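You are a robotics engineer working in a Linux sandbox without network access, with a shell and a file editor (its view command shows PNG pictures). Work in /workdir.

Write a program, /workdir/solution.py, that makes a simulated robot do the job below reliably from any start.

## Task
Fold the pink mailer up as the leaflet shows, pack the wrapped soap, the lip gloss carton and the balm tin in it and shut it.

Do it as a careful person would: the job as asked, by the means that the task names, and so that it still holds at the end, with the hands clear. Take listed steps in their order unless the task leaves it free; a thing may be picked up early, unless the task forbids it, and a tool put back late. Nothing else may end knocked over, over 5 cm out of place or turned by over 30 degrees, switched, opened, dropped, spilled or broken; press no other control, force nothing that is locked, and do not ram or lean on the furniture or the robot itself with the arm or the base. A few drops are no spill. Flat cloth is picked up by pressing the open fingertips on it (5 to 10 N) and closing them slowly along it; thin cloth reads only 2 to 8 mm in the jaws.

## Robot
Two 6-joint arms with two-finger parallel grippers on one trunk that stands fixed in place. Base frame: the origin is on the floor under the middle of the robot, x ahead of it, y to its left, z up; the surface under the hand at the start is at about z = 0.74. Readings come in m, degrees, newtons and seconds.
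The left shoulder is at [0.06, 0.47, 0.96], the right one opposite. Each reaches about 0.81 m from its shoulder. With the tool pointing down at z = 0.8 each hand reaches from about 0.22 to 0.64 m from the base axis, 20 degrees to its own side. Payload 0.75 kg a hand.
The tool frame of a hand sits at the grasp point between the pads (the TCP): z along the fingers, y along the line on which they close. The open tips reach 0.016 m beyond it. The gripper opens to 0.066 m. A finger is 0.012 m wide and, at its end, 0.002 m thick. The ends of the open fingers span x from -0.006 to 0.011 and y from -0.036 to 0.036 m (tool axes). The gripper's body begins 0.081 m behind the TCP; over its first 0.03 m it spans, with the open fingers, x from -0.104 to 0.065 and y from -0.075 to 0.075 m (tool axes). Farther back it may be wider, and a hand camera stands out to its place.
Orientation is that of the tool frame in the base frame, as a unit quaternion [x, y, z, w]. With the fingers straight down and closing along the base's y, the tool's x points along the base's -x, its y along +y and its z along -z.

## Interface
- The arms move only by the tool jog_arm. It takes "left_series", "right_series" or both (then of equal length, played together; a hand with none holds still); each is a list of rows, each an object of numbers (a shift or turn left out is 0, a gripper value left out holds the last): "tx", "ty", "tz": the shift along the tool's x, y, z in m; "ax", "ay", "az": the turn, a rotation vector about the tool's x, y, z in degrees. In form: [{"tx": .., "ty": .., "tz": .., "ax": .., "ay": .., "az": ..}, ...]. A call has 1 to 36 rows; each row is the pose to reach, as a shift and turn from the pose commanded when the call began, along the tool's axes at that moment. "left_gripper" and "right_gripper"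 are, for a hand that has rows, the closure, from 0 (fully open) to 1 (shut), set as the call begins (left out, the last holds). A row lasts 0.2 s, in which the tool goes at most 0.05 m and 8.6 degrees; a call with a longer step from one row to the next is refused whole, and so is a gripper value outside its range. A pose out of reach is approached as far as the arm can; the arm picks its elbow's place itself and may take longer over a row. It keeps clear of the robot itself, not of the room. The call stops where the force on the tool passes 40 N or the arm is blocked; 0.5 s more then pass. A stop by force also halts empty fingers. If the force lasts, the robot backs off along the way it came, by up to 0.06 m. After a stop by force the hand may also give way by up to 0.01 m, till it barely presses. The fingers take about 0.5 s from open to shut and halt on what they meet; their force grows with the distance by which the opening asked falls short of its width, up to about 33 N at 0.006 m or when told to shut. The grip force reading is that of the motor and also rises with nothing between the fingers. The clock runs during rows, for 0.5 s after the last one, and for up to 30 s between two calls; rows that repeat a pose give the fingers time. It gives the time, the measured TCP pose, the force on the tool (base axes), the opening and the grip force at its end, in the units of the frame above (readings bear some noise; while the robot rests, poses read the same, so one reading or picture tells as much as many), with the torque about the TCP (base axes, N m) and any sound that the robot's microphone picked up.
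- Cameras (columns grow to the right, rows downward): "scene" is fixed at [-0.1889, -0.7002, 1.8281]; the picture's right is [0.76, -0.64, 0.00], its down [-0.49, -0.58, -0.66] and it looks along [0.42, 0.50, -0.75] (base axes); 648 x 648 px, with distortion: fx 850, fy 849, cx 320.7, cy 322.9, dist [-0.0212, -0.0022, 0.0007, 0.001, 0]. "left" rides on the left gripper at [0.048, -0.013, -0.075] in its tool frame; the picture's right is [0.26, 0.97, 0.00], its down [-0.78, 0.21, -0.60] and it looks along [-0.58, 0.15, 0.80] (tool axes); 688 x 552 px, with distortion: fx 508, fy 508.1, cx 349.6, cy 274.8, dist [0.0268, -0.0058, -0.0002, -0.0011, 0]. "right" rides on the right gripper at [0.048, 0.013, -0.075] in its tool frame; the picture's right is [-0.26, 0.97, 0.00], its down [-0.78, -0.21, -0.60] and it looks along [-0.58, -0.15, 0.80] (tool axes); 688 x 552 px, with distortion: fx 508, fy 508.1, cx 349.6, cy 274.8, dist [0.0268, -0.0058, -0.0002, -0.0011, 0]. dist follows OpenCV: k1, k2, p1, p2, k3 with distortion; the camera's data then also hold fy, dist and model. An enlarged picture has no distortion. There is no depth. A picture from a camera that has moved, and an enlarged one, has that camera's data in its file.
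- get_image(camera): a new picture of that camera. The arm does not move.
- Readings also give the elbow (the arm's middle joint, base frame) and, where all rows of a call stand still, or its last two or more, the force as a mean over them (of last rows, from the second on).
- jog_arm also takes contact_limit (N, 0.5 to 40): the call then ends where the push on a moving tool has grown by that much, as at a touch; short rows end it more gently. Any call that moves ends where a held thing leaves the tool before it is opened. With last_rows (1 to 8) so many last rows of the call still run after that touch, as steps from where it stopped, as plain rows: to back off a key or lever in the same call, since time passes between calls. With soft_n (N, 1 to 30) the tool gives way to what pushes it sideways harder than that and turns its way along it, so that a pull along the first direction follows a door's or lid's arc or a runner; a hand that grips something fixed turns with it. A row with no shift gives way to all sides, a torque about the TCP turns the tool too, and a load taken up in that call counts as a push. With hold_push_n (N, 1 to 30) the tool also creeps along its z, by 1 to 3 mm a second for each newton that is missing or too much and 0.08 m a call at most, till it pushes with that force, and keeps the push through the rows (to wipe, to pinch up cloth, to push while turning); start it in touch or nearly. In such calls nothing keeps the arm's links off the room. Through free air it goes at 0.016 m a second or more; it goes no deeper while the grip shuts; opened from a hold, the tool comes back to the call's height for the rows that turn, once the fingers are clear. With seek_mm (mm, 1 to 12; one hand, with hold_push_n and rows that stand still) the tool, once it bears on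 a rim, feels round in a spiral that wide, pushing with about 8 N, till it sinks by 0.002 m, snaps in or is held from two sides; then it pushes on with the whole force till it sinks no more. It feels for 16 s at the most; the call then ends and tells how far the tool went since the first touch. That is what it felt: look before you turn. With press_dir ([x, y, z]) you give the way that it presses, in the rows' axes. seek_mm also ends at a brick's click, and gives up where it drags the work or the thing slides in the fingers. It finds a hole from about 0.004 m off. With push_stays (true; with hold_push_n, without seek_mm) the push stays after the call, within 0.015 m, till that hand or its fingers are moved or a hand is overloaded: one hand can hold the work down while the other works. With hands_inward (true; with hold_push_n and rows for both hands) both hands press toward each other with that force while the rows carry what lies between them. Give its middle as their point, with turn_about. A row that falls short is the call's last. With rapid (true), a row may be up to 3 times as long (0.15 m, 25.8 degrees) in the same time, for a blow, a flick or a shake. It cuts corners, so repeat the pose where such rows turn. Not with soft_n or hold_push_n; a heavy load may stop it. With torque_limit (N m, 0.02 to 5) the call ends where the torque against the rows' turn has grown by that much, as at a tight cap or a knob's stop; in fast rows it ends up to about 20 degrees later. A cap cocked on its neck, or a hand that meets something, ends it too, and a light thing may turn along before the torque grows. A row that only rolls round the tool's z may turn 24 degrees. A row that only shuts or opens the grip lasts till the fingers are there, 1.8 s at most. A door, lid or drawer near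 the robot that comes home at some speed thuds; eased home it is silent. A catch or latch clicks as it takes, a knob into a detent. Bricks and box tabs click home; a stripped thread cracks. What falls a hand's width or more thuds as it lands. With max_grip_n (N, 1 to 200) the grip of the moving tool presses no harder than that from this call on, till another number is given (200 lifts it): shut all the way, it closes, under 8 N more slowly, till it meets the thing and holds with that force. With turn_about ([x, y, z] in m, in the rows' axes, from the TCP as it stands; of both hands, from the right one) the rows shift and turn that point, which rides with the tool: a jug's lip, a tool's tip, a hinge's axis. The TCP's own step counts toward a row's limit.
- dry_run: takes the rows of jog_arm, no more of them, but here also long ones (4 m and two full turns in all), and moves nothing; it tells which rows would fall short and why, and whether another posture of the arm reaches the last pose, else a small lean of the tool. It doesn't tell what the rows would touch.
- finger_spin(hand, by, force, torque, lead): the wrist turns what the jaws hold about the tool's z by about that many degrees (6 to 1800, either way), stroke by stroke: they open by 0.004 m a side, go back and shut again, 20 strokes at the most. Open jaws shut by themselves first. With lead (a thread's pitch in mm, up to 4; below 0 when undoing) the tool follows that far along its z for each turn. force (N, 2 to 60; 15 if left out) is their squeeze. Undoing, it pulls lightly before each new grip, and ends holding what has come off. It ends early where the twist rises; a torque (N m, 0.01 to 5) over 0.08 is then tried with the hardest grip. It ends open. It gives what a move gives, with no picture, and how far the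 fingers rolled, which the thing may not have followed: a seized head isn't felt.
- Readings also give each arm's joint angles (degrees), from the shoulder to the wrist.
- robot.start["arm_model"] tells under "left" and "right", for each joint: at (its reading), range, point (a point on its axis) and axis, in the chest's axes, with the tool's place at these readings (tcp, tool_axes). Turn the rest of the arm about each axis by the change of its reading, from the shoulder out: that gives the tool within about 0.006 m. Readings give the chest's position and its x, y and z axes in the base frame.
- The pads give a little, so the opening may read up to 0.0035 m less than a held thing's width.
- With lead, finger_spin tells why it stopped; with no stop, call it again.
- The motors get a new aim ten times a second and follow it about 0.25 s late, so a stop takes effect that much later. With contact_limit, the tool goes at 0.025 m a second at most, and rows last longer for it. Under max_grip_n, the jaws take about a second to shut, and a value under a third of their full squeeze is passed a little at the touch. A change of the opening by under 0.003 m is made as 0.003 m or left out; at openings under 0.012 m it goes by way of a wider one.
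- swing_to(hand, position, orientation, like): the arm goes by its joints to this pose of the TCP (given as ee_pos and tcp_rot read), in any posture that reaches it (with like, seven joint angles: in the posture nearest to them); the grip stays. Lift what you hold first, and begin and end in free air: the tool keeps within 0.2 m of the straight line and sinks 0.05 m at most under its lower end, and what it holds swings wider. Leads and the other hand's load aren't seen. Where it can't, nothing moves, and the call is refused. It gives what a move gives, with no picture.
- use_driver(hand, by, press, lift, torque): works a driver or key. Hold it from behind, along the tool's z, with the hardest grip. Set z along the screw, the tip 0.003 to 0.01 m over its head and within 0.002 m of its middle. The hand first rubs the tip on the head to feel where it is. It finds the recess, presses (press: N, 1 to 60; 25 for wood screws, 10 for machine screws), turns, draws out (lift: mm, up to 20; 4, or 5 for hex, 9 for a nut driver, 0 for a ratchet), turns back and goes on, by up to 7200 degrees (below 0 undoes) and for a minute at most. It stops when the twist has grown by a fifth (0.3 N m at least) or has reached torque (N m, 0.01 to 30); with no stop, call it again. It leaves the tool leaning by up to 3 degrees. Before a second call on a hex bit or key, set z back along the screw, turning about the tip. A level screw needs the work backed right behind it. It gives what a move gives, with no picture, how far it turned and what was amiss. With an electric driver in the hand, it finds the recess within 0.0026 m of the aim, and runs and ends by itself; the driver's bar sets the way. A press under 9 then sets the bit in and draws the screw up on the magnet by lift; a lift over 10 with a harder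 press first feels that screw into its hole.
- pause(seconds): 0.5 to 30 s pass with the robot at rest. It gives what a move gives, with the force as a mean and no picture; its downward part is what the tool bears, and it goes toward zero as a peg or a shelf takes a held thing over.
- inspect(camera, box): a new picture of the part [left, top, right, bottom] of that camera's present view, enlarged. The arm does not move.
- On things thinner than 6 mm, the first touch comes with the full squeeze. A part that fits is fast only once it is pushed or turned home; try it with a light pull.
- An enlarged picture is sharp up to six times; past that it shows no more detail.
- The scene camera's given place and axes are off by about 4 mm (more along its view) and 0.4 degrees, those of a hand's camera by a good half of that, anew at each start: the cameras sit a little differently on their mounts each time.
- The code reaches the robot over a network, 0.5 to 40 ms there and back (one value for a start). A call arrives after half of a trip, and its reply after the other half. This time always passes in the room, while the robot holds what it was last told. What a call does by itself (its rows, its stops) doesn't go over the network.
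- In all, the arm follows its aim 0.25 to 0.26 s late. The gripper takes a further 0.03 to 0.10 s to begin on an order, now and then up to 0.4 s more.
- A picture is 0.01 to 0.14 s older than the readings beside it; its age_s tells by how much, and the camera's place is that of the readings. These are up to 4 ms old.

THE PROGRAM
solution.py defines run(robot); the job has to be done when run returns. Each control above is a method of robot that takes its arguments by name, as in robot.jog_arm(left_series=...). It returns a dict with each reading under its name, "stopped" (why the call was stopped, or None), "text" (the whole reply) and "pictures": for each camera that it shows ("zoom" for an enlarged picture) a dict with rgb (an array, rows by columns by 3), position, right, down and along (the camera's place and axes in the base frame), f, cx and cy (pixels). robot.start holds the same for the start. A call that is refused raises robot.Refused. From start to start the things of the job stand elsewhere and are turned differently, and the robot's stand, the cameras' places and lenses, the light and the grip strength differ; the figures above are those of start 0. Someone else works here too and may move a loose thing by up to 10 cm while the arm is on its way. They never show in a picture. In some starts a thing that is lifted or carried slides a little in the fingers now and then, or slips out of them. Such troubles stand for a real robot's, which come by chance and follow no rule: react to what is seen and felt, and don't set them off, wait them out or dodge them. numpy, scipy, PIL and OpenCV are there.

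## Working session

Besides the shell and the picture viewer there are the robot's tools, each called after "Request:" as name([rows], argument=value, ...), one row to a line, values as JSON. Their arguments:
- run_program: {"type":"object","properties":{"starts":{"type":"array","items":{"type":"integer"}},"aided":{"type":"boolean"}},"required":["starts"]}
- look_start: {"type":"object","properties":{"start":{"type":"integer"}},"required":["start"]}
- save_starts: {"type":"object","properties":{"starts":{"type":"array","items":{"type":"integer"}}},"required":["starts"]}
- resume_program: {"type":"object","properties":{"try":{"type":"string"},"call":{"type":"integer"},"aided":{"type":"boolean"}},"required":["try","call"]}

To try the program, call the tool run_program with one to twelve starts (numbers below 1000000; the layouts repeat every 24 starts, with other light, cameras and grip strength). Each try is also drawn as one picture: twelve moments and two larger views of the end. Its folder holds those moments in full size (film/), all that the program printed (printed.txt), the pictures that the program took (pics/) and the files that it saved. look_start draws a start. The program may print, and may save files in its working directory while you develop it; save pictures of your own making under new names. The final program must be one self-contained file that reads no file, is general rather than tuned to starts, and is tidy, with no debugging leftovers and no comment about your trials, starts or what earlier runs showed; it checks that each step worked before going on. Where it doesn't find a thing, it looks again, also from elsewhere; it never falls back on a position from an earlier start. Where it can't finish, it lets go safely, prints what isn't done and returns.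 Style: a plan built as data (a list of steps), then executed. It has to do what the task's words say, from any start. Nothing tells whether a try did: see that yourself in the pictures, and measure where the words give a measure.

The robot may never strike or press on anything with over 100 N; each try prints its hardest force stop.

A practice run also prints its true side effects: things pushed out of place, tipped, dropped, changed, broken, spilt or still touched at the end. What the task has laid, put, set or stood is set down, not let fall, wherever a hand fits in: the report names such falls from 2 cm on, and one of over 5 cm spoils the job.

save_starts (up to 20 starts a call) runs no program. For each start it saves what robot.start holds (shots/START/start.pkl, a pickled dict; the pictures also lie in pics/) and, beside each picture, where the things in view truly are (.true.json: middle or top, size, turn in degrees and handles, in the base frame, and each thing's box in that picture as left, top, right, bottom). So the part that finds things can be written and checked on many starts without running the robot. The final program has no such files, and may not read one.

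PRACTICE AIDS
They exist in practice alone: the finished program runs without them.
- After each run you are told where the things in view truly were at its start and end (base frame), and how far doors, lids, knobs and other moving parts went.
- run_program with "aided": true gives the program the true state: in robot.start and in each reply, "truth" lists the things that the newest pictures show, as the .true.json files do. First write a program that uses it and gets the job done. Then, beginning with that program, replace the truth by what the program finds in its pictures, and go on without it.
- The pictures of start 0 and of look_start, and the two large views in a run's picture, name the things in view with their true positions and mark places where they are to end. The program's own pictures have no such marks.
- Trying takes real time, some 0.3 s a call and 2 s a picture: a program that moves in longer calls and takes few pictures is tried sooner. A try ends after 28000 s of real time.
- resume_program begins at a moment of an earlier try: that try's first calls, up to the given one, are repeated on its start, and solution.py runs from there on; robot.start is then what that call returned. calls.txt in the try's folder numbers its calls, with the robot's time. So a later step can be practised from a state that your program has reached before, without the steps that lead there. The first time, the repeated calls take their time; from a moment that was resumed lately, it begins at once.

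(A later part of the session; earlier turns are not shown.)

View /tmp/m.png

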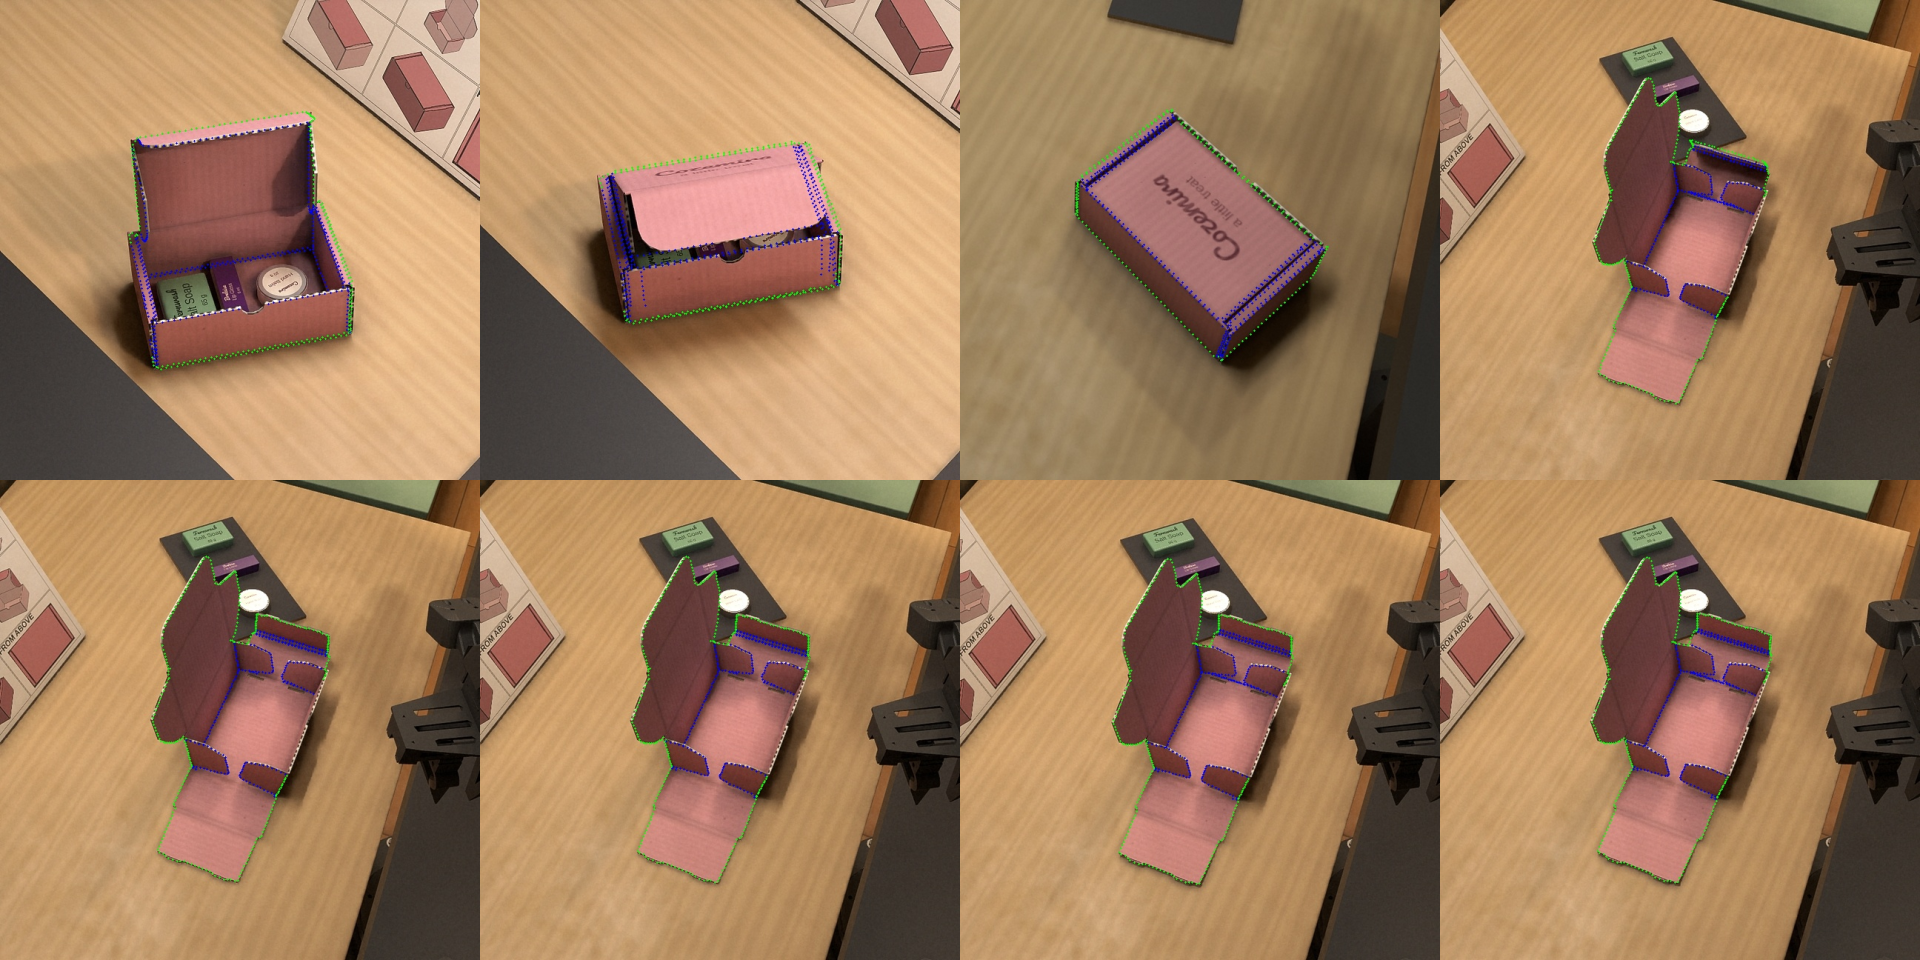

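```bash
cd /workdir; grep " in l:" runs/07[678]_start*/log.txt runs/086*/log.txt | sed 's/^runs.//; s/.log.txt//; s/r:m.*box/box/' | cut -c1-120; echo; for d in runs/086_start*; do echo $d $(grep -E " (100|comb) l:" $d/log.txt | head -4 | sed 's/^#[0-9]* //' | cut -c1-110 | sed 's/,z[0-9-]*,t[0-9]*//' | tr '\n' '|'); done | sed 's/runs.086_//; s/  */ /g'
```

```text
076_start3:#424 in l:m[-0 -0 -1] op32 box(-2,-1,-0,z0,t0) l=77 tuf=112
077_start0:#433 in l:m[-1 -1 -2] op32 box(-1,1,0,z0,t0) l=75 tuf=110
077_start1:#427 in l:m[-1 -0 -2] op32 box(-1,4,-0,z0,t0) l=72 tuf=112
077_start2:#388 in l:m[-1 -1  0] op34 box(-2,1,-0,z0,t0) bw=91 l=66 tuf=120
077_start4:#409 in l:m[-1 -1 -1] op32 box(-3,2,-0,z0,t0) l=69 tuf=117
077_start5:#428 in l:m[-1 -1 -1] op32 box(-0,3,0,z0,t0) l=71 tuf=114
077_start6:#500 in l:m[-1 -2  0] op32 box(-0,4,-1,z0,t0) l=67 tuf=115
078_start10:#434 in l:m[-0 -1 -0] op33 box(-1,4,-0,z0,t0) l=70 tuf=111
078_start11:#441 in l:m[-0 -2  1] op34 box(-1,0,0,z0,t0) l=66 tuf=121
078_start13:#451 in l:m[-0 -1 -0] op34 box(2,3,0,z0,t0) l=71 llwi=89 tuf=113
078_start14:#425 in l:m[-2 -1  1] op34 box(1,0,-0,z0,t0) l=71 tuf=114
078_start15:#426 in l:m[-0 -2 -0] op34 box(0,1,-0,z0,t0) l=65 tuf=120
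078_start16:#428 in l:m[-1 -1 -1] op34 box(-1,1,-0,z0,t0) l=70 tuf=116
078_start17:#417 in l:m[-1 -2 -1] op34 box(-1,1,-1,z0,t0) l=71 tuf=115
078_start18:#436 in l:m[-1 -1 -1] op33 box(-2,3,-0,z0,t0) l=74 tuf=105
078_start7:#431 in l:m[2 3 5] op35 box(-1,-67,0,z1,t0) l=23 riw=85 rwto=95 tuf=139
078_start7:#453 in l:m[2 3 5] op34 box(-1,-67,-0,z1,t0) l=23 tuf=141
078_start8:#410 in l:m[2 3 5] op34 box(2,-61,1,z1,t0) l=23 lwto=95 tuf=143
086_start11:#447 in l:m[-1 -1 -1] op34 box(-3,6,0,z0,t0) l=68 tuf=113
086_start12:#426 in l:m[-1 -2 -1] op33 box(-1,2,0,z0,t0) l=71 tuf=113
086_start19:#443 in l:m[-1 -0 -2] op33 box(1,5,-1,z0,t0) l=70 tuf=112
086_start20:#471 in l:m[-0 -1 -2] op32 box(-2,5,-1,z0,t0) l=70 tuf=112
086_start21:#431 in l:m[-2 -1 -0] op33 box(-2,6,-0,z0,t0) l=72 tuf=105
086_start22:#410 in l:m[-1 -2 -2] op32 box(-0,4,-0,z0,t0) l=74 tuf=107
086_start23:#442 in l:m[-1 -3 -0] op34 box(-1,11,0,z0,t0) l=75 tuf=77
086_start6:#463 in l:m[-1 -2 -1] op32 box(-2,5,0,z0,t0) l=69 tuf=111
086_start7:#478 in l:m[-1 -0  1] op32 box(-3,5,1,z0,t0) l=70 tuf=112
086_start8:#418 in l:m[-0 -2  0] op33 box(1,6,-0,z0,t0) l=70 tuf=103
086_start9:#471 in l:m[-1 -1 -1] op32 box(-1,4,-0,z0,t0) l=73 tuf=111

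start11 100 l:m[-2 2 -1] op2 r:m[ 4 -3 -7] op66 box(1,1,1) riw=38 row=90 rwto=71|comb l:m[-2 3 -1] op2 r:m[-1 3 7] op15 box(-0,3,2) bw=85 riw=75 rwto=89|100 l:m[-3 -1 -3] op66 r:m[ 3 -1 -1] op2 box(6,-2,-0) liw=11 low=90 lwto=94|comb l:m[ 8 -4 2] op18 r:m[ 2 -3 -1] op2 box(4,-4,1) liw=64 lwto=97|
start12 100 l:m[-4 2 -2] op2 r:m[ 3 -2 -5] op66 box(-5,2,1) riw=48 row=90 rwto=60|comb l:m[-1 2 -2] op2 r:m[-3 1 6] op13 box(-2,3,1) bw=84 riw=86 rwto=81|100 l:m[-4 -2 -3] op66 r:m[-0 -1 1] op2 box(3,-1,-0) liw=11 low=90 lwto=91|comb l:m[ 5 -2 1] op18 r:m[-1 -1 1] op2 box(1,-2,1) liw=64 lwto=97|
start19 100 l:m[-3 2 -1] op2 r:m[ 4 -2 -6] op66 box(-2,2,1) riw=54 row=90 rwto=57|comb l:m[-2 3 -1] op2 r:m[-1 2 5] op11 box(-1,3,1) riw=104 rwto=71|100 l:m[-3 -1 -3] op66 r:m[4 1 1] op2 box(4,1,-0) liw=11 low=90 lwto=92|comb l:m[ 6 -2 1] op18 r:m[ 3 -0 0] op2 box(2,-1,1) liw=64 lwto=97|
start2 100 l:m[-4 -2 -5] op2 r:m[ 1 -1 -1] op66 box(-7,-4,0) bw=76 rbe=98 riw=47 row=90 rwto=58|comb l:m[-2 -2 -5] op2 r:m[-9 -1 12] op20 box(-4,-4,-1) rbe=89 riw=110 rwto=39|comb l:m[ 0 -2 -6] op2 r:m[-2 -3 2] op9 box(-2,-4,-1) riw=122 rwto=57|comb l:m[ 0 -2 -6] op2 r:m[-2 0 2] op9 box(-2,-4,-1) riw=121 rwto=57|
start20 100 l:m[-2 2 -1] op2 r:m[ 2 -2 -4] op66 box(-4,2,0) riw=37 row=90 rwto=70|comb l:m[-1 2 -1] op2 r:m[-5 -1 7] op16 box(-2,2,0) bw=85 riw=69 rwto=94|comb l:m[ 0 1 -1] op2 r:m[-2 1 3] op12 box(-1,1,0) riw=102|100 l:m[-4 -1 -3] op66 r:m[ 2 -3 0] op2 box(3,-3,-1) liw=11 low=88 lwto=92|
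start21 100 l:m[-3 1 -2] op2 r:m[ 4 -3 -6] op66 box(-4,0,1) riw=24 row=88 rwto=84|comb l:m[-1 2 -2] op2 r:m[-3 2 8] op16 box(-3,1,1) bw=86 riw=64 rwto=97|comb l:m[-0 2 -2] op2 r:m[-2 3 4] op12 box(-2,2,1) |100 l:m[-3 -1 -2] op66 r:m[ 1 -0 -1] op2 box(-0,-1,-1) liw=11 low=90 lwto=90|
start22 100 l:m[-4 2 -2] op2 r:m[ 3 -2 -5] op66 box(-3,2,1) riw=57 row=90 rwto=54|comb l:m[-2 2 -2] op2 r:m[-1 -0 3] op9 box(-2,3,1) riw=111 rwto=69|100 l:m[-3 -1 -4] op66 r:m[ 1 -0 -0] op2 box(3,-2,0) liw=11 low=90 lwto=92|comb l:m[ 5 -2 1] op18 r:m[ 0 -0 -0] op2 box(1,-3,1) liw=64 lwto=97|
start23 100 l:m[-3 1 -1] op2 r:m[ 1 -3 -2] op66 box(-2,-1,1) riw=24 row=90 rwto=78|comb l:m[-1 1 -1] op2 r:m[-2 0 6] op16 box(-0,-1,0) bw=86 riw=64 rwto=98|100 l:m[-4 -2 -3] op66 r:m[-2 -0 1] op2 box(1,0,-0) liw=11 low=90 lwto=90|comb l:m[ 5 -0 2] op18 r:m[-1 -0 1] op2 box(1,0,-0) lfe=90 liw=64 lwto=97|
start6 100 l:m[-3 1 -1] op2 r:m[ 4 -3 -7] op66 box(-4,1,1) riw=40 row=90 rwto=72|comb l:m[-1 2 -1] op2 r:m[-3 1 7] op16 box(-1,2,1) bw=86 riw=69 rwto=94|comb l:m[ 0 2 -2] op2 r:m[-1 1 2] op12 box(-0,2,1) |100 l:m[-3 -1 -3] op66 r:m[ 1 1 -0] op2 box(-1,1,0) liw=11 low=90 lwto=89|
start7 100 l:m[-4 3 0] op2 r:m[ 4 -3 -5] op66 box(-5,4,1) riw=45 row=90 rwto=66|comb l:m[-1 3 0] op2 r:m[-3 0 5] op14 box(-3,4,1) bw=84 riw=86 rwto=82|100 l:m[-4 -2 -4] op66 r:m[ 2 -1 0] op2 box(-2,-2,-0) liw=11 low=90 lwto=90|comb l:m[ 3 -1 -0] op18 r:m[2 0 0] op2 box(-1,-1,-0) liw=65 lwto=96|
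start8 100 l:m[-3 2 -1] op2 r:m[ 3 -2 -5] op66 box(-4,1,1) riw=38 row=90 rwto=70|comb l:m[-1 3 -1] op2 r:m[-3 0 6] op14 box(-2,2,0) riw=83 rwto=84|100 l:m[-3 -1 -3] op66 r:m[ 1 -1 1] op2 box(4,-0,1) liw=11 low=90 lwto=90|comb l:m[ 6 -2 1] op18 r:m[ 1 -2 1] op2 box(3,-2,1) liw=64 lwto=97|
start9 100 l:m[-2 2 -1] op2 r:m[ 3 -1 -4] op66 box(-1,3,1) rbe=90 riw=54 row=90 rwto=55|comb l:m[-1 3 -2] op2 r:m[-2 2 4] op12 box(-1,4,1) riw=102 rwto=72|comb l:m[-0 2 -2] op2 r:m[-0 -1 -1] op9 box(-0,4,1) riw=106 rwto=74|100 l:m[-3 -1 -3] op66 r:m[ 1 -1 0] op2 box(3,-1,-0) liw=11 low=90 lwto=90|
```

```bash
cd /workdir; wc -l src/*.py; cat dev/mk.sh; cat /tmp/full.py; cat /tmp/e1.py; cat /tmp/sub.py
```

```text
   99 src/10_geometry.py
  352 src/20_arm.py
   90 src/30_camera.py
  125 src/40_blank.py
   46 src/45_mailer.py
  194 src/46_sight.py
   66 src/47_ways.py
   49 src/48_items.py
   89 src/50_survey.py
  269 src/55_job.py
  550 src/60_steps.py
  111 src/70_plan.py
 2040 total
#!/bin/bash
# usage: dev/mk.sh < experiment  -> solution.py
cd /workdir; cat src/[1-8]*.py dev/harness.py - > solution.py; python3 -m py_compile solution.py
def run(robot):
    global QUIET; QUIET=True
    spy,job=begin(robot)
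    run_stages(spy,job)
_n=Job.note
def pnote(job,tag):
    job.rig.picture('scene'); _n(job,tag)
Job.note=pnote
def run(robot):
    s=open('/tmp/which').read().split()
    spy,job=load(s[0],robot)
    global ATTEMPTS; ATTEMPTS=2
    run_stages(spy,job,int(s[1]),int(s[2]))
def sub(path,*pairs):
    s=open(path).read()
    for a,b in zip(pairs[::2],pairs[1::2]):
        assert s.count(a)==1,(path,a,s.count(a))
        s=s.replace(a,b)
    open(path,'w').write(s)
```

```bash
cd /workdir; cat src/60_steps.py
```

```text
# ---------------------------------------------------------------- the steps

SETTING_TIME = 9                           # seconds that a crease is held to make it stay
EAR_FOLDED = 62

# Where the mailer lies for each part of the work, so that both hands reach it:
# x (on a near and on a far table), y and yaw.
WALL_STATION = (0.385, 0.385, 0.185, -45)
TURNING_PLACE = (0.37, 0.25)
EAR_STATION = {"left": (0.395, 0.41, 0.22, -95), "right": (0.375, 0.40, 0.22, 88)}
ROLL_STATION = (0.355, 0.39, 0.11, -88)
PACKING_STATION = (0.35, 0.38, 0.10, -27)

WING, EAR = "left lid wing", "left back ear"
HANDLES = {WING: (-136, 192), EAR: (-145, 86)}    # where these flaps are taken at their edges


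def spanning(flap, roll, angle, height, opening):
    """The tool pose with one fingertip on the card and the other outside a flap's edge, tilted by an angle."""
    R, (u, v) = facing(180, angle, roll), HANDLES[flap]
    return pose(R, np.array([u + 62, v, height]) * MM - R @ tip(int(np.sign(R[0, 1])), opening * MM))


def scooping(flap, inside, height):
    """The tool pose with the lower finger so far inside a flap's edge."""
    R, (u, v) = facing(0, 52, -90), HANDLES[flap]
    return fingertip((u + inside, v, height), R, -int(np.sign(R[2, 1])), 30)


def holding(flap, wall=0, angle=38, lean=0):
    return pinching(flap, {"back wall": wall, flap: angle}, HANDLES[flap][1], 30, -90, lean)


def lift_ease(job, flap, roll, box=None):
    return job.ease("left", [spanning(flap, roll, *way, 66) for way in ((-2, 70), (-2, 0), (35, 0), (35, 60))], box)


def take_ease(job, flap, box=None):
    return job.ease("left", [scooping(flap, -16, 45), scooping(flap, -16, 3), holding(flap)], box)


def lift_flap(job, flap):
    """Pinch a flap between its edge and the card, and bend it up far enough to get a finger under it."""
    def span(*way):
        return spanning(flap, roll, *way)
    roll = max((-90, 90), key=lambda roll: lift_ease(job, flap, roll) - roll / 30)
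    job.go("left", span(-2, 40, 66), opening=66)
    job.look_closely("left")
    job.line("left", span(-2, 8, 66), free=True)
    job.rig.settle("left")
    job.look_closely("left")
    job.line("left", span(-2, 1, 66), speed=0.012)
    job.rig.press({"left": 18})
    height = 1 + (job.at("left")[2, 3] - span(-2, 1, 66)[2, 3]) / MM
    job.line("left", span(-2, height, 61), opening=0, max_grip_n=9, wait=2, speed=0.012)
    job.note("pinch")
    job.line("left", *[span(angle, height, 61) for angle in (10, 20, 28, 35)], speed=0.03)
    job.note("bent")
    job.wait(2)
    job.line("left", span(35, height + 2, 66), forces=np.zeros(3), opening=66, max_grip_n=200, wait=1)
    job.line("left", span(35, 45, 66))
    job.angles[flap] = 17


def take_flap(job, flap):
    """Slide a finger under a lifted flap and grip it."""
    job.go("left", scooping(flap, -16, 40), opening=30)
    job.line("left", scooping(flap, -14, 3), free=True)
    job.line("left", scooping(flap, 22, 4))
    job.line("left", holding(flap), opening=0, wait=3)
    job.note("gripped")
    job.check_grip("left", flap)


def leave_flap(job, flap):
    job.jaws("left", 30)
    job.line("left", scooping(flap, 15, 8), scooping(flap, -16, 10), scooping(flap, -16, 40), speed=0.1)
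    job.angles[flap] = 19


def on_free_table(job, T):
    """A pose of the flat blank, shifted away from the leaflet and the board as far as needed."""
    corners = np.insert(OUTLINE, 2, 0, 1)
    far = max(apply(job.box, corners)[:, 0].max(), job.bounds[0] + 0.02)
    return shift(min(0, far - apply(T, corners)[:, 0].max()), max(0, -0.015 - apply(T, corners)[:, 1].min())) @ T


def slide_blank(job, flap, goal):
    start = on_free_table(job, job.box)
    way = [on_free_table(job, blend(start, goal, s)) for s in np.linspace(0, 1, 9)[:-1]]
    job.carry({"left": holding(flap)}, [up(3) @ T for T in way] + [goal], speed=0.06)
    job.check_grip("left", flap)
    job.note("there")


def wing_ease(job, box=None):
    return min(max(lift_ease(job, WING, roll, box) for roll in (-90, 90)), take_ease(job, WING, box))


def wing_in_reach(job):
    lifted = [flap for flap in HANDLES if job.angles[flap] > 9]
    ease = take_ease(job, WING) if WING in lifted else wing_ease(job)
    return job.angles["back wall"] > 12 or ease > (4 if lifted else 11)


def fetch_blank(job):
    """Slide the blank by an ear to where the hand can get at the lid's wing."""
    places = [on_free_table(job, job.place((x - 0.025, x, y, yaw)))
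              for x in (0.37, 0.39) for y in (0.15, 0.19, 0.23) for yaw in (-72, -66, -60, -54)]
    goal = max(places, key=lambda box: min(wing_ease(job, box), take_ease(job, EAR, box) + 4))
    job.note(f"goal {goal[:2,3]*1000} {yaw_of(goal):.0f} {wing_ease(job, goal):.0f} {take_ease(job, EAR, goal):.0f}")
    take_flap(job, EAR)
    slide_blank(job, EAR, goal)
    leave_flap(job, EAR)


def rock_blank(job):
    """Start the back wall's crease by the wing, then lay the lid down so that the floor tips up."""
    def grip(wall):
        return holding(WING, wall, *between(wall, [(0, 38, 0), (15, 34, -25), (35, 25, -55), (60, 15, -72), (120, 10, -72)]))
    first = job.angles["back wall"]
    if first < 12:
        take_flap(job, WING)
        slide_blank(job, WING, job.place(WALL_STATION))
    else:
        start = holding(WING, first, job.angles[WING], -28)
        job.go("left", back(start, 45), opening=50)
        job.line("left", start)
        job.take("left", WING)
    job.hold_down("right", (65, -25), facing(job.bearing("right", 65, -25), 42), 22)
    walls = np.linspace(first, 105, 17)[1:]
    job.line("left", *map(grip, walls), forces=[3 * panel_poses({"back wall": wall})["lid"][:3, 2] for wall in walls], speed=0.08)
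    job.note(105)
    job.wait(4)
    job.line("left", grip(90), grip(75), grip(62), holding(WING, 55, 18, -55), holding(WING, 48, 20, -40),
             holding(WING, 44, 22, -28), forces=np.zeros(3), speed=0.1)
    job.angles["back wall"] = 44
    job.let_up("right")
    job.park("right")
    job.check_grip("left", WING)
    job.line("left", *[holding(WING, wall, 42 - wall / 2.2, -28) for wall in (34, 24, 14, 5)], speed=0.08)
    job.note("laid")
    job.rock = 44
    leave_flap(job, WING)


def raise_front_wall(job):
    def grip(angle, rock=0.0, height=30):
        return rocked(rock) @ pinching("front wall", {"front wall": angle}, 25, height, 90, 5)
    first, rock = job.angles["front wall"], job.rock
    job.go("left", grip(first, rock, 90), opening=66)
    job.line("left", grip(first, rock))
    job.take("left", "front wall")
    job.line("left", *[grip(first + (60 - first) * s, rock * (1 - s)) for s in np.linspace(0, 1, 7)[1:]],
             *[grip(angle) for angle in np.linspace(60, 140, 9)[1:]], forces=-3 * EZ, speed=0.07)
    job.angles["front wall"], job.rock = 75, 0.0
    job.wait(SETTING_TIME)
    job.line("left", *[grip(angle) for angle in (128, 116, 104, 92, 84)], forces=np.zeros(3), speed=0.07)
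    job.jaws("left", 40)
    job.line("left", grip(84, height=85), speed=0.1)


def raise_back_wall(job):
    def contact(angle, gap=0.0):
        heading, tilt, u, v = between(angle, [(45, -46, 85, -48, 202), (90, -58, 65, 15, 175), (118, -58, 40, 25, 160),
                                              (132, -58, 22, 25, 125), (140, -58, 12, 25, 108)])
        return pushing("lid", {"back wall": angle, "lid": 3 * (v > 122)}, (u, v), facing(heading, tilt, -90), gap=gap)
    first = job.angles["back wall"]
    job.hold_down("right", (160, -25), facing(job.bearing("right", 160, -25) + 13, 37), 24)
    job.go("left", back(contact(first, 18)[0], 75), opening=0)
    job.line("left", contact(first, 16)[0], speed=0.08)
    job.push_through("left", [contact(angle) for angle in np.linspace(first, 140, 15)], 5)
    job.push_through("left", [contact(140)], 8)
    job.note(140)
    job.wait(SETTING_TIME)
    job.push_through("left", [contact(angle) for angle in np.linspace(140, 70, 8)], 1)
    job.angles["back wall"] = 83
    job.let_up("right")


def turn_mailer(job, station):
    start, station, arm = job.box, job.place(station), job.rig.arms["left"]
    place = TURNING_PLACE if job.angles["left outer wall"] < 45 else (start[:2, 3] + station[:2, 3]) / 2
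    options = []
    for roll in (90, -90):
        grip = pinching("front wall", job.angles, 0, 25, roll)
        for change in (yaw_of(station) - yaw_of(start)) % 360 - np.array([0, 360]):
            way = [flat(*place, yaw_of(start) + change * s, start[2, 3] + 0.008) for s in np.linspace(0, 1, 13)]
            way = [up(8) @ start, *way, up(8) @ station, station]
            options.append((min(25, *[arm.margin(T @ grip) for T in way]) - abs(change) / 60, grip, way))
    _, grip, way = max(options, key=lambda option: option[0])
    job.go("left", back(grip, 60), opening=40)
    job.line("left", grip)
    job.take("left", "front wall")
    job.carry({"left": grip}, way, speed=0.08)
    job.jaws("left", 40)
    job.line("left", back(grip, 50), speed=0.12)


def inward(side, swing=0.0):
    """The heading across the mailer from one of its sides, swung toward the lid."""
    return 90 + SENSE[side] * (90 - swing)


def fold_ears(job, side):
    sense = SENSE[side]

    def contact(wall, angle, gap=0.0):
        ear = f"{side} {wall} ear"
        swing, = between(angle, [(0, -8), (90, 10), (140, 15)] if wall == "back" else [(0, 10), (140, 0)])
        tilt, height = between(angle, [(25, 55, 30), (70, 46, 20)])
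        spot = (sense * 136, (59.5 + height) * (1 if wall == "back" else -1))
        return pushing(ear, {**job.angles, ear: angle}, spot, facing(inward(side, swing), tilt, -90 * sense), gap=gap)
    job.hold_down("right", (-sense * 145, -8), facing(inward(OTHER[side], 0), 32), 18)
    for wall in ("back", "front"):
        first = job.angles[f"{side} {wall} ear"]
        if first > EAR_FOLDED:
            continue
        start = contact(wall, 0, 14)[0]
        job.go("left", shift(sense * 0.025) @ start, opening=0)
        job.line("left", start, speed=0.08)
        job.push_through("left", [contact(wall, angle) for angle in np.linspace(0, 143, 11)], 3.5)
        job.note(143)
        job.wait(SETTING_TIME)
        job.push_through("left", [contact(wall, angle) for angle in np.linspace(130, 65, 5)], 0)
        job.angles.update({f"{side} {wall} ear": 85, f"{wall} wall": min(job.angles[f"{wall} wall"], 74)})
        job.line("left", up(15) @ shift(sense * 0.03) @ job.at("left"), speed=0.12)
    job.let_up("right")


def straighten_lid(job):
    """Stand the back wall upright and flatten the wing, so that the side walls pass."""
    def grip(wall, wing):
        return pinching(WING, {**job.angles, "back wall": wall, WING: wing}, 190, 28, -90, -25)
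    first = grip(job.angles["back wall"], job.angles[WING])
    job.hold_down("right", (145, -8), facing(180, 32), 20)
    job.go("left", back(first, 45), opening=60)
    job.line("left", first)
    job.take("left", WING)
    job.line("left", grip(90, 5), grip(99, -10), grip(99, -27), speed=0.06)
    job.note("pushed")
    job.wait(3)
    job.line("left", grip(96, -12), grip(88, -3), speed=0.05)
    job.jaws("left", 40)
    job.line("left", back(job.at("left"), 45), speed=0.12)
    job.angles.update({"back wall": 83, WING: -4})
    job.let_up("right")


def side_angles(side, outer, roll=0.0):
    return {f"{side} outer wall": outer, f"{side} wall top": 0.55 * roll, f"{side} inner wall": 0.45 * roll}


def side_axes(side, tilt, lean):
    return turn(EX, lean) @ facing(inward(side), tilt, 90 * SENSE[side])


def side_contact(side, outer, roll=0.0, opening=0.0, gap=0.0):
    """The inner fingertip on a side's flap, with its outer wall raised and its inner wall rolled by these angles."""
    R = side_axes(side, *between(outer + roll, [(15, 46, 0), (45, 55, 0), (90, 36, 0), (135, 22, 10), (180, 12, 22)]))
    return pushing(f"{side} inner wall", side_angles(side, outer, roll), (SENSE[side] * 207, -8), R,
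                   int(np.sign(-SENSE[side] * R[0, 1])), opening, gap)


def steadying(side, angle):
    """The other hand's grip on the front wall while a side is folded."""
    return pinching("front wall", {"front wall": angle}, -SENSE[side] * 35, 30, -90 * SENSE[side], -22 * SENSE[side])


def get_under_side(job, side):
    """Tip the mailer by its front wall, and put the fingers under the side's flap."""
    sense, holder, held = SENSE[side], OTHER[side], job.at(OTHER[side])
    edge = 95 if holder in job.locked else 227
    rise = np.degrees(np.arcsin(62 / (227 + edge)))

    def tipped(share):
        return shift(-sense * edge * MM) @ pose(turn(EY, -sense * rise * share)) @ shift(sense * edge * MM) @ held
    under, lifting = side_contact(side, 14)[0], side_contact(side, 16)[0]
    job.go(side, up(15) @ shift(sense * 0.055) @ under, opening=0)
    job.line(holder, tipped(0.5), tipped(1))
    job.line(side, under)
    job.move({holder: [tipped(0.3), held, steadying(side, 91)], side: [under, lifting, lifting]},
             forces={holder: [0 * EZ, -8 * EZ, -18 * EZ]})


def press_tabs(job, side):
    """Astride the rolled wall, squeeze and rock it until its tabs click; tell whether they did."""
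    sense, clicks = SENSE[side], job.rig.clicks

    def astride(opening, height, tilt=0):
        return fingertip((sense * (94.5 - opening / 2), -5, height), turn(EY, sense * tilt) @ side_axes(side, 0, 22))
    for _ in range(3):
        for opening, height in ((46, 42), (36, 38), (26, 35), (17, 35)):
            job.line(side, astride(opening, height), opening=opening, forces=-2 * EZ, wait=1)
        job.line(side, astride(9, 35, 4), opening=0, max_grip_n=14, forces=np.zeros(3), wait=5)
        job.note('comb')
        for tilt in (-9, 4) * 4:
            if job.rig.clicks == clicks:
                job.jaws(side, 0, max_grip_n=200 if tilt < 0 else 8)
                job.line(side, astride(9, 33, tilt), forces=-11 * EZ, speed=0.01, wait=4)
                job.note(tilt)
        job.line(side, astride(9, 33), forces=np.zeros(3), opening=26, max_grip_n=200, wait=2)
        if job.rig.clicks > clicks:
            break
    job.line(side, back(astride(9, 33), 55), speed=0.1)
    return job.rig.clicks > clicks


def roll_side(job, side):
    """Raise a side's outer wall and roll its inner wall over the ears."""
    holder, first = OTHER[side], steadying(side, job.angles["front wall"])
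    outer, roll = job.angles[f"{side} outer wall"], job.angles[f"{side} wall top"] + job.angles[f"{side} inner wall"]
    job.go(holder, back(first, 55), opening=40)
    job.line(holder, first)
    job.take(holder, "front wall")
    if outer < 20:
        get_under_side(job, side)
    else:
        job.line(holder, steadying(side, 91), forces=-18 * EZ)
        job.go(side, side_contact(side, outer, roll, gap=25)[0], opening=0)
    job.push_through(side, [side_contact(side, angle, roll) for angle in np.linspace(max(outer, 20), 90, 8)], 2.5)
    job.angles.update(side_angles(side, 55, roll))
    job.note(90)
    if not job.lies_at(ROLL_STATION):
        job.line(holder, job.at(holder), forces=-10 * EZ)
        job.carry({hand: job.at(hand) for hand in HANDS}, [blend(job.box, job.place(ROLL_STATION), s) for s in (0.25, 0.5, 0.75, 1)])
        job.line(holder, job.at(holder), forces=-18 * EZ)
    for opening in (22, 44, 66):
        job.line(side, side_contact(side, 90, max(roll, opening / 4), opening)[0], opening=opening)
    job.push_through(side, [side_contact(side, 90, max(roll, angle), 66) for angle in (30, 45, 60, 75, 90, 100)], 6)
    job.note(100)
    job.line(side, side_contact(side, 90, 115, 56)[0], opening=56)
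    job.angles.update(side_angles(side, 80, 110))
    if press_tabs(job, side):
        job.lock(side)
    job.line(holder, steadying(side, 90), forces=np.zeros(3))
    job.jaws(holder, 30)
    job.line(holder, back(steadying(side, 90), 55), speed=0.12)


def fold_wing(job, side):
    """Push a wing round with one finger, then pinch it to the lid with the other one behind."""
    sense, holder, wing = SENSE[side], OTHER[side], f"{side} lid wing"
    grip = pinching("front wall", {"front wall": 90}, -sense * 12, 28, -90 * sense, -20 * sense)

    def contact(angle, opening=66, gap=0.0):
        swing, give = between(angle, [(0, -20, 8), (15, -17, 12), (35, -13, 18), (60, -6, 14), (90, 0, 4), (115, 0, 0)])
        angles = {**job.angles, wing: angle, "lid": job.angles["lid"] + give * (not gap)}
        return pushing(wing, angles, (sense * 120, 168), facing(inward(side, swing), 62), sense, opening, gap)
    first = job.angles[wing]
    opening = 66 * (first > 20)
    job.go(holder, up(55) @ grip, opening=40)
    job.line(holder, grip)
    job.take(holder, "front wall")
    job.line(holder, grip, forces=-12 * EZ)
    job.go(side, back(contact(first, opening, 14)[0], 35), opening=opening)
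    job.line(side, contact(first, opening, 14)[0], speed=0.08)
    job.line(side, contact(first + 10)[0], opening=66)
    job.note("opened")
    job.push_through(side, [contact(angle) for angle in np.linspace(first + 15, 118, 8)], 5)
    job.note(118)
    job.line(side, contact(135, 40)[0], opening=40)
    job.line(side, contact(160, 16)[0], opening=16, max_grip_n=14, wait=3)
    job.note(160)
    job.wait(SETTING_TIME)
    job.line(side, contact(135, 40)[0], opening=40, max_grip_n=200)
    job.line(side, contact(118)[0], opening=66)
    job.push_through(side, [contact(angle) for angle in (105, 90, 75)], 0)
    job.angles[wing] = 95
    job.line(side, back(job.at(side), 45), speed=0.12)
    job.line(holder, grip, forces=np.zeros(3))
    job.jaws(holder, 30)
    job.line(holder, up(55) @ grip, speed=0.12)


Item = namedtuple("Item", "width squeeze lowered left_at")    # mm across the jaws, N, and two places along u
ITEMS = {"soap": Item(48, 12, -22, -24), "carton": Item(22, 6, 30, -5), "tin": Item(48, 12, 42, 40)}
PACKING_TILT, GRIP_HEIGHT = 29, 9


def item_views(job):
    """Pictures of the board and the table round it, from the scene camera and then from the right hand's."""
    corners = np.array([(x, y, BOARD_TOP) for x in (0.22, 0.68) for y in (-0.5, 0.03)])
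    yield enlarged(job.rig, job.camera, corners, 0.02), job.camera
    for x, y in ((0.42, -0.22), (0.33, -0.12), (0.52, -0.15), (0.45, -0.38)):
        yield job.hover("right", np.array([x, y, BOARD_TOP]), 0.33)


def find_item(job, item):
    """An item's place and yaw outside the mailer."""
    best = (0,)
    for view in item_views(job):
        best = max(best, spot(*view, item, np.array([0.45, -0.24, BOARD_TOP + ITEM_HEIGHT]), (0.26, 0.3), range(0, 180, 6)))
        job.note(f"found {item} {np.array(best) * (100, 1000, 1000, 1)}")
        if best[0] > 0.74:
            break
    if best[0] < 0.6:
        raise Trouble(f"the {item} was not found")
    return best[1:]


def look_inside(job):
    """Note which items lie in the mailer."""
    view, middle = job.hover("right", job.box[:3, 3], 0.32), apply(job.box, (0, 0, CARD + ITEM_HEIGHT))
    for item in ITEMS:
        sure, x, y, _ = spot(*view, item, middle, (0.08, 0.08), range(0, 180, 6))
        if sure > 0.5 and (abs(apply(inv(job.box), (x, y, 0))[:2]) < (0.075, 0.05)).all():
            job.packed.add(item)
    job.dev_packed(view)  # dev


def reach_item(job, item):
    """Put the right hand's fingers round an item, steering by its camera; give the hand's pose there."""
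    arm = job.rig.arms["right"]
    x, y, yaw = find_item(job, item)

    def grasp(heading, tilt):
        return flat(x, y, heading, TABLE) @ fingertip((4, 0, GRIP_HEIGHT), facing(0, tilt))

    def merit(heading, tilt):
        T = grasp(heading, tilt)
        margin = min(16, *map(arm.margin, (T, back(T, 75) @ shift(0.02), up(85) @ T)))
        return margin + tilt / 3 - abs(wrap(heading - yaw, 180)) / 15 - abs(arm.solve(T)[5]) / 40 if margin > 0 else -99
    headings = yaw + (np.arange(0, 360, 15) if item == "tin" else np.array([0, 180]))
    heading, tilt = max(((h, t) for h in headings for t in PACKING_TILT - np.array([0, 7, 14, 21])), key=lambda way: merit(*way))
    job.travel("right", back(grasp(heading, tilt), 75) @ shift(0.02), opening=66)
    for look in range(5):
        before, top = grasp(heading, tilt), np.array([x, y, BOARD_TOP + ITEM_HEIGHT])
        sure, x, y, heading = spot(*job.hand_picture("right"), item, top, (0.045, 0.045), heading + np.r_[0, -30:31:2])
        job.note(f"close {item} {sure:.2f} {x*1000:.0f} {y*1000:.0f} {heading:.0f}")
        if sure < 0.33:
            raise Trouble(f"the {item} is no longer where it was")
        if look and apart(before, grasp(heading, tilt))[0] < 0.008:
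            break
        job.reach_through("right", back(grasp(heading, tilt), 35), free=True)
    job.reach_through("right", back(grasp(heading, tilt), 35), jaws={"right": (ITEMS[item].width + 15) * MM}, wait=2)
    job.reach_through("right", grasp(heading, tilt))
    job.check_place("right", 8)
    return grasp(heading, tilt)


def inside(u, height, v=5):
    """The right hand's pose with an item at a height over the mailer's floor."""
    return fingertip((u, v, GRIP_HEIGHT + 1 + height), turn(EY, -u / 3.6) @ facing(90, PACKING_TILT))


def holds(job, item):
    return -7 < job.rig.arms["right"].opening / MM - ITEMS[item].width < 5


def carry_in(job, item, grasp):
    """Carry an item into the mailer and slide it up against those before it; tell where it then is."""
    def check_hold():
        if not holds(job, item):
            raise Trouble(f"the right hand has no hold of the {item}")
    _, _, lowered, left_at = ITEMS[item]
    check_hold()
    job.lifted.add(item)
    job.reach_through("right", up(30) @ grasp)
    check_hold()
    if not job.rig.glide({"right": [up(85) @ grasp, job.box @ inside(0, 90, -30)]}):
        raise Trouble("the right hand was stopped on its way")
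    job.dev_held(item, grasp, "over")  # dev
    check_hold()
    job.confirm()
    job.line("right", inside(lowered, 80), inside(lowered, 3), speed=0.04)
    check_hold()
    job.check_place("right", 25)
    if job.miss("right")[2] > 9:
        job.rig.press({"right": 0})
        return lowered
    job.line("right", inside(left_at, 0), speed=0.04)
    return left_at


def put_back(job, grasp):
    """Set a held item down where it was taken."""
    high = job.rig.arms["right"].tool()
    high[2, 3] = max(high[2, 3], grasp[2, 3] + 0.085)
    job.rig.recover(["right"])
    job.rig.line({"right": high})
    job.rig.glide({"right": up(85) @ grasp})
    job.rig.line({"right": up(1) @ grasp})


def pack(job, item):
    if item in job.lifted:
        look_inside(job)
        if item in job.packed:
            return
    grasp = reach_item(job, item)
    job.grip("right", ITEMS[item].squeeze)
    try:
        u = carry_in(job, item, grasp)
    except Trouble:
        if holds(job, item):
            put_back(job, grasp)
        raise
    job.note("lowered")
    job.jaws("right", ITEMS[item].width + 7, max_grip_n=200)
    job.line("right", inside(u, 30), inside(u / 2, 80), speed=0.08)
    look_inside(job)


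def crease_tuck(job):
    def grip(angle, lid=-2):
        return pinching("tuck flap", {**job.angles, "lid": lid, "tuck flap": angle}, -25, 28, -90, 30)
    first = job.angles["tuck flap"]
    job.go("left", back(grip(first, job.angles["lid"]), 45), opening=46)
    job.line("left", grip(first, job.angles["lid"]))
    job.take("left", "tuck flap")
    job.line("left", grip(first), forces=-7 * EZ)
    job.line("left", *map(grip, np.linspace(first, 104, 9)[1:]), speed=0.07)
    job.wait(SETTING_TIME)
    job.line("left", *[grip(angle) for angle in (90, 78, 66)], forces=np.zeros(3), speed=0.07)
    job.jaws("left", 30)
    job.line("left", back(grip(66), 45), speed=0.1)
    job.angles["tuck flap"] = 62


def shut_lid(job):
    """Astride the tuck flap's crease, bend the flap in and lead it behind the front wall; then press the lid home."""
    def astride(lid, tuck, reach=32):
        poses = panel_poses({**job.angles, "lid": lid, "tuck flap": tuck})
        ends = apply(poses["lid"], (0, (237 - reach) * MM, 0)), apply(poses["tuck flap"], (0, (237 + reach) * MM, 0))
        R = facing(90, lid + tuck / 2 - 90, 90)
        return pose(R, np.mean(ends, 0) - R @ tip(0)), np.linalg.norm(ends[0] - ends[1]) / MM

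    def on_lid(lid, tilt, opening):
        R = facing(90, tilt, 90)
        return pushing("lid", {**job.angles, "lid": lid}, (0, 205), R, int(np.sign(R[1, 1])), opening)
    first, pushes = job.angles["lid"], [(70, 28, 44), (73, 15, 58), (78, 5, 66), (84, 0, 66), (90, 0, 66)]
    if first < 64:
        T, opening = astride(first, job.angles["tuck flap"])
        job.go("left", back(T, 40), opening=opening)
        job.line("left", T)
        for lid, tuck in ((2, 78), (6, 92), (12, 105), (20, 118), (35, 118), (48, 118), (58, 118), (68, 116)):
            T, opening = astride(max(lid, first), tuck)
            job.line("left", T, opening=opening - 3, forces=-4 * EZ, speed=0.03)
        job.note("in")
    else:
        pushes = pushes[2:]
        job.go("left", up(45) @ on_lid(*pushes[0])[0], opening=66)
    for lid, tilt, opening in pushes:
        T, way = on_lid(lid, tilt, opening)
        job.line("left", T, opening=opening, forces=way * 5, speed=0.04)
    job.rig.press({"left": 12})
    job.wait(SETTING_TIME)
    job.let_up("left")
    job.angles.update({"lid": 90, "tuck flap": 90})
```

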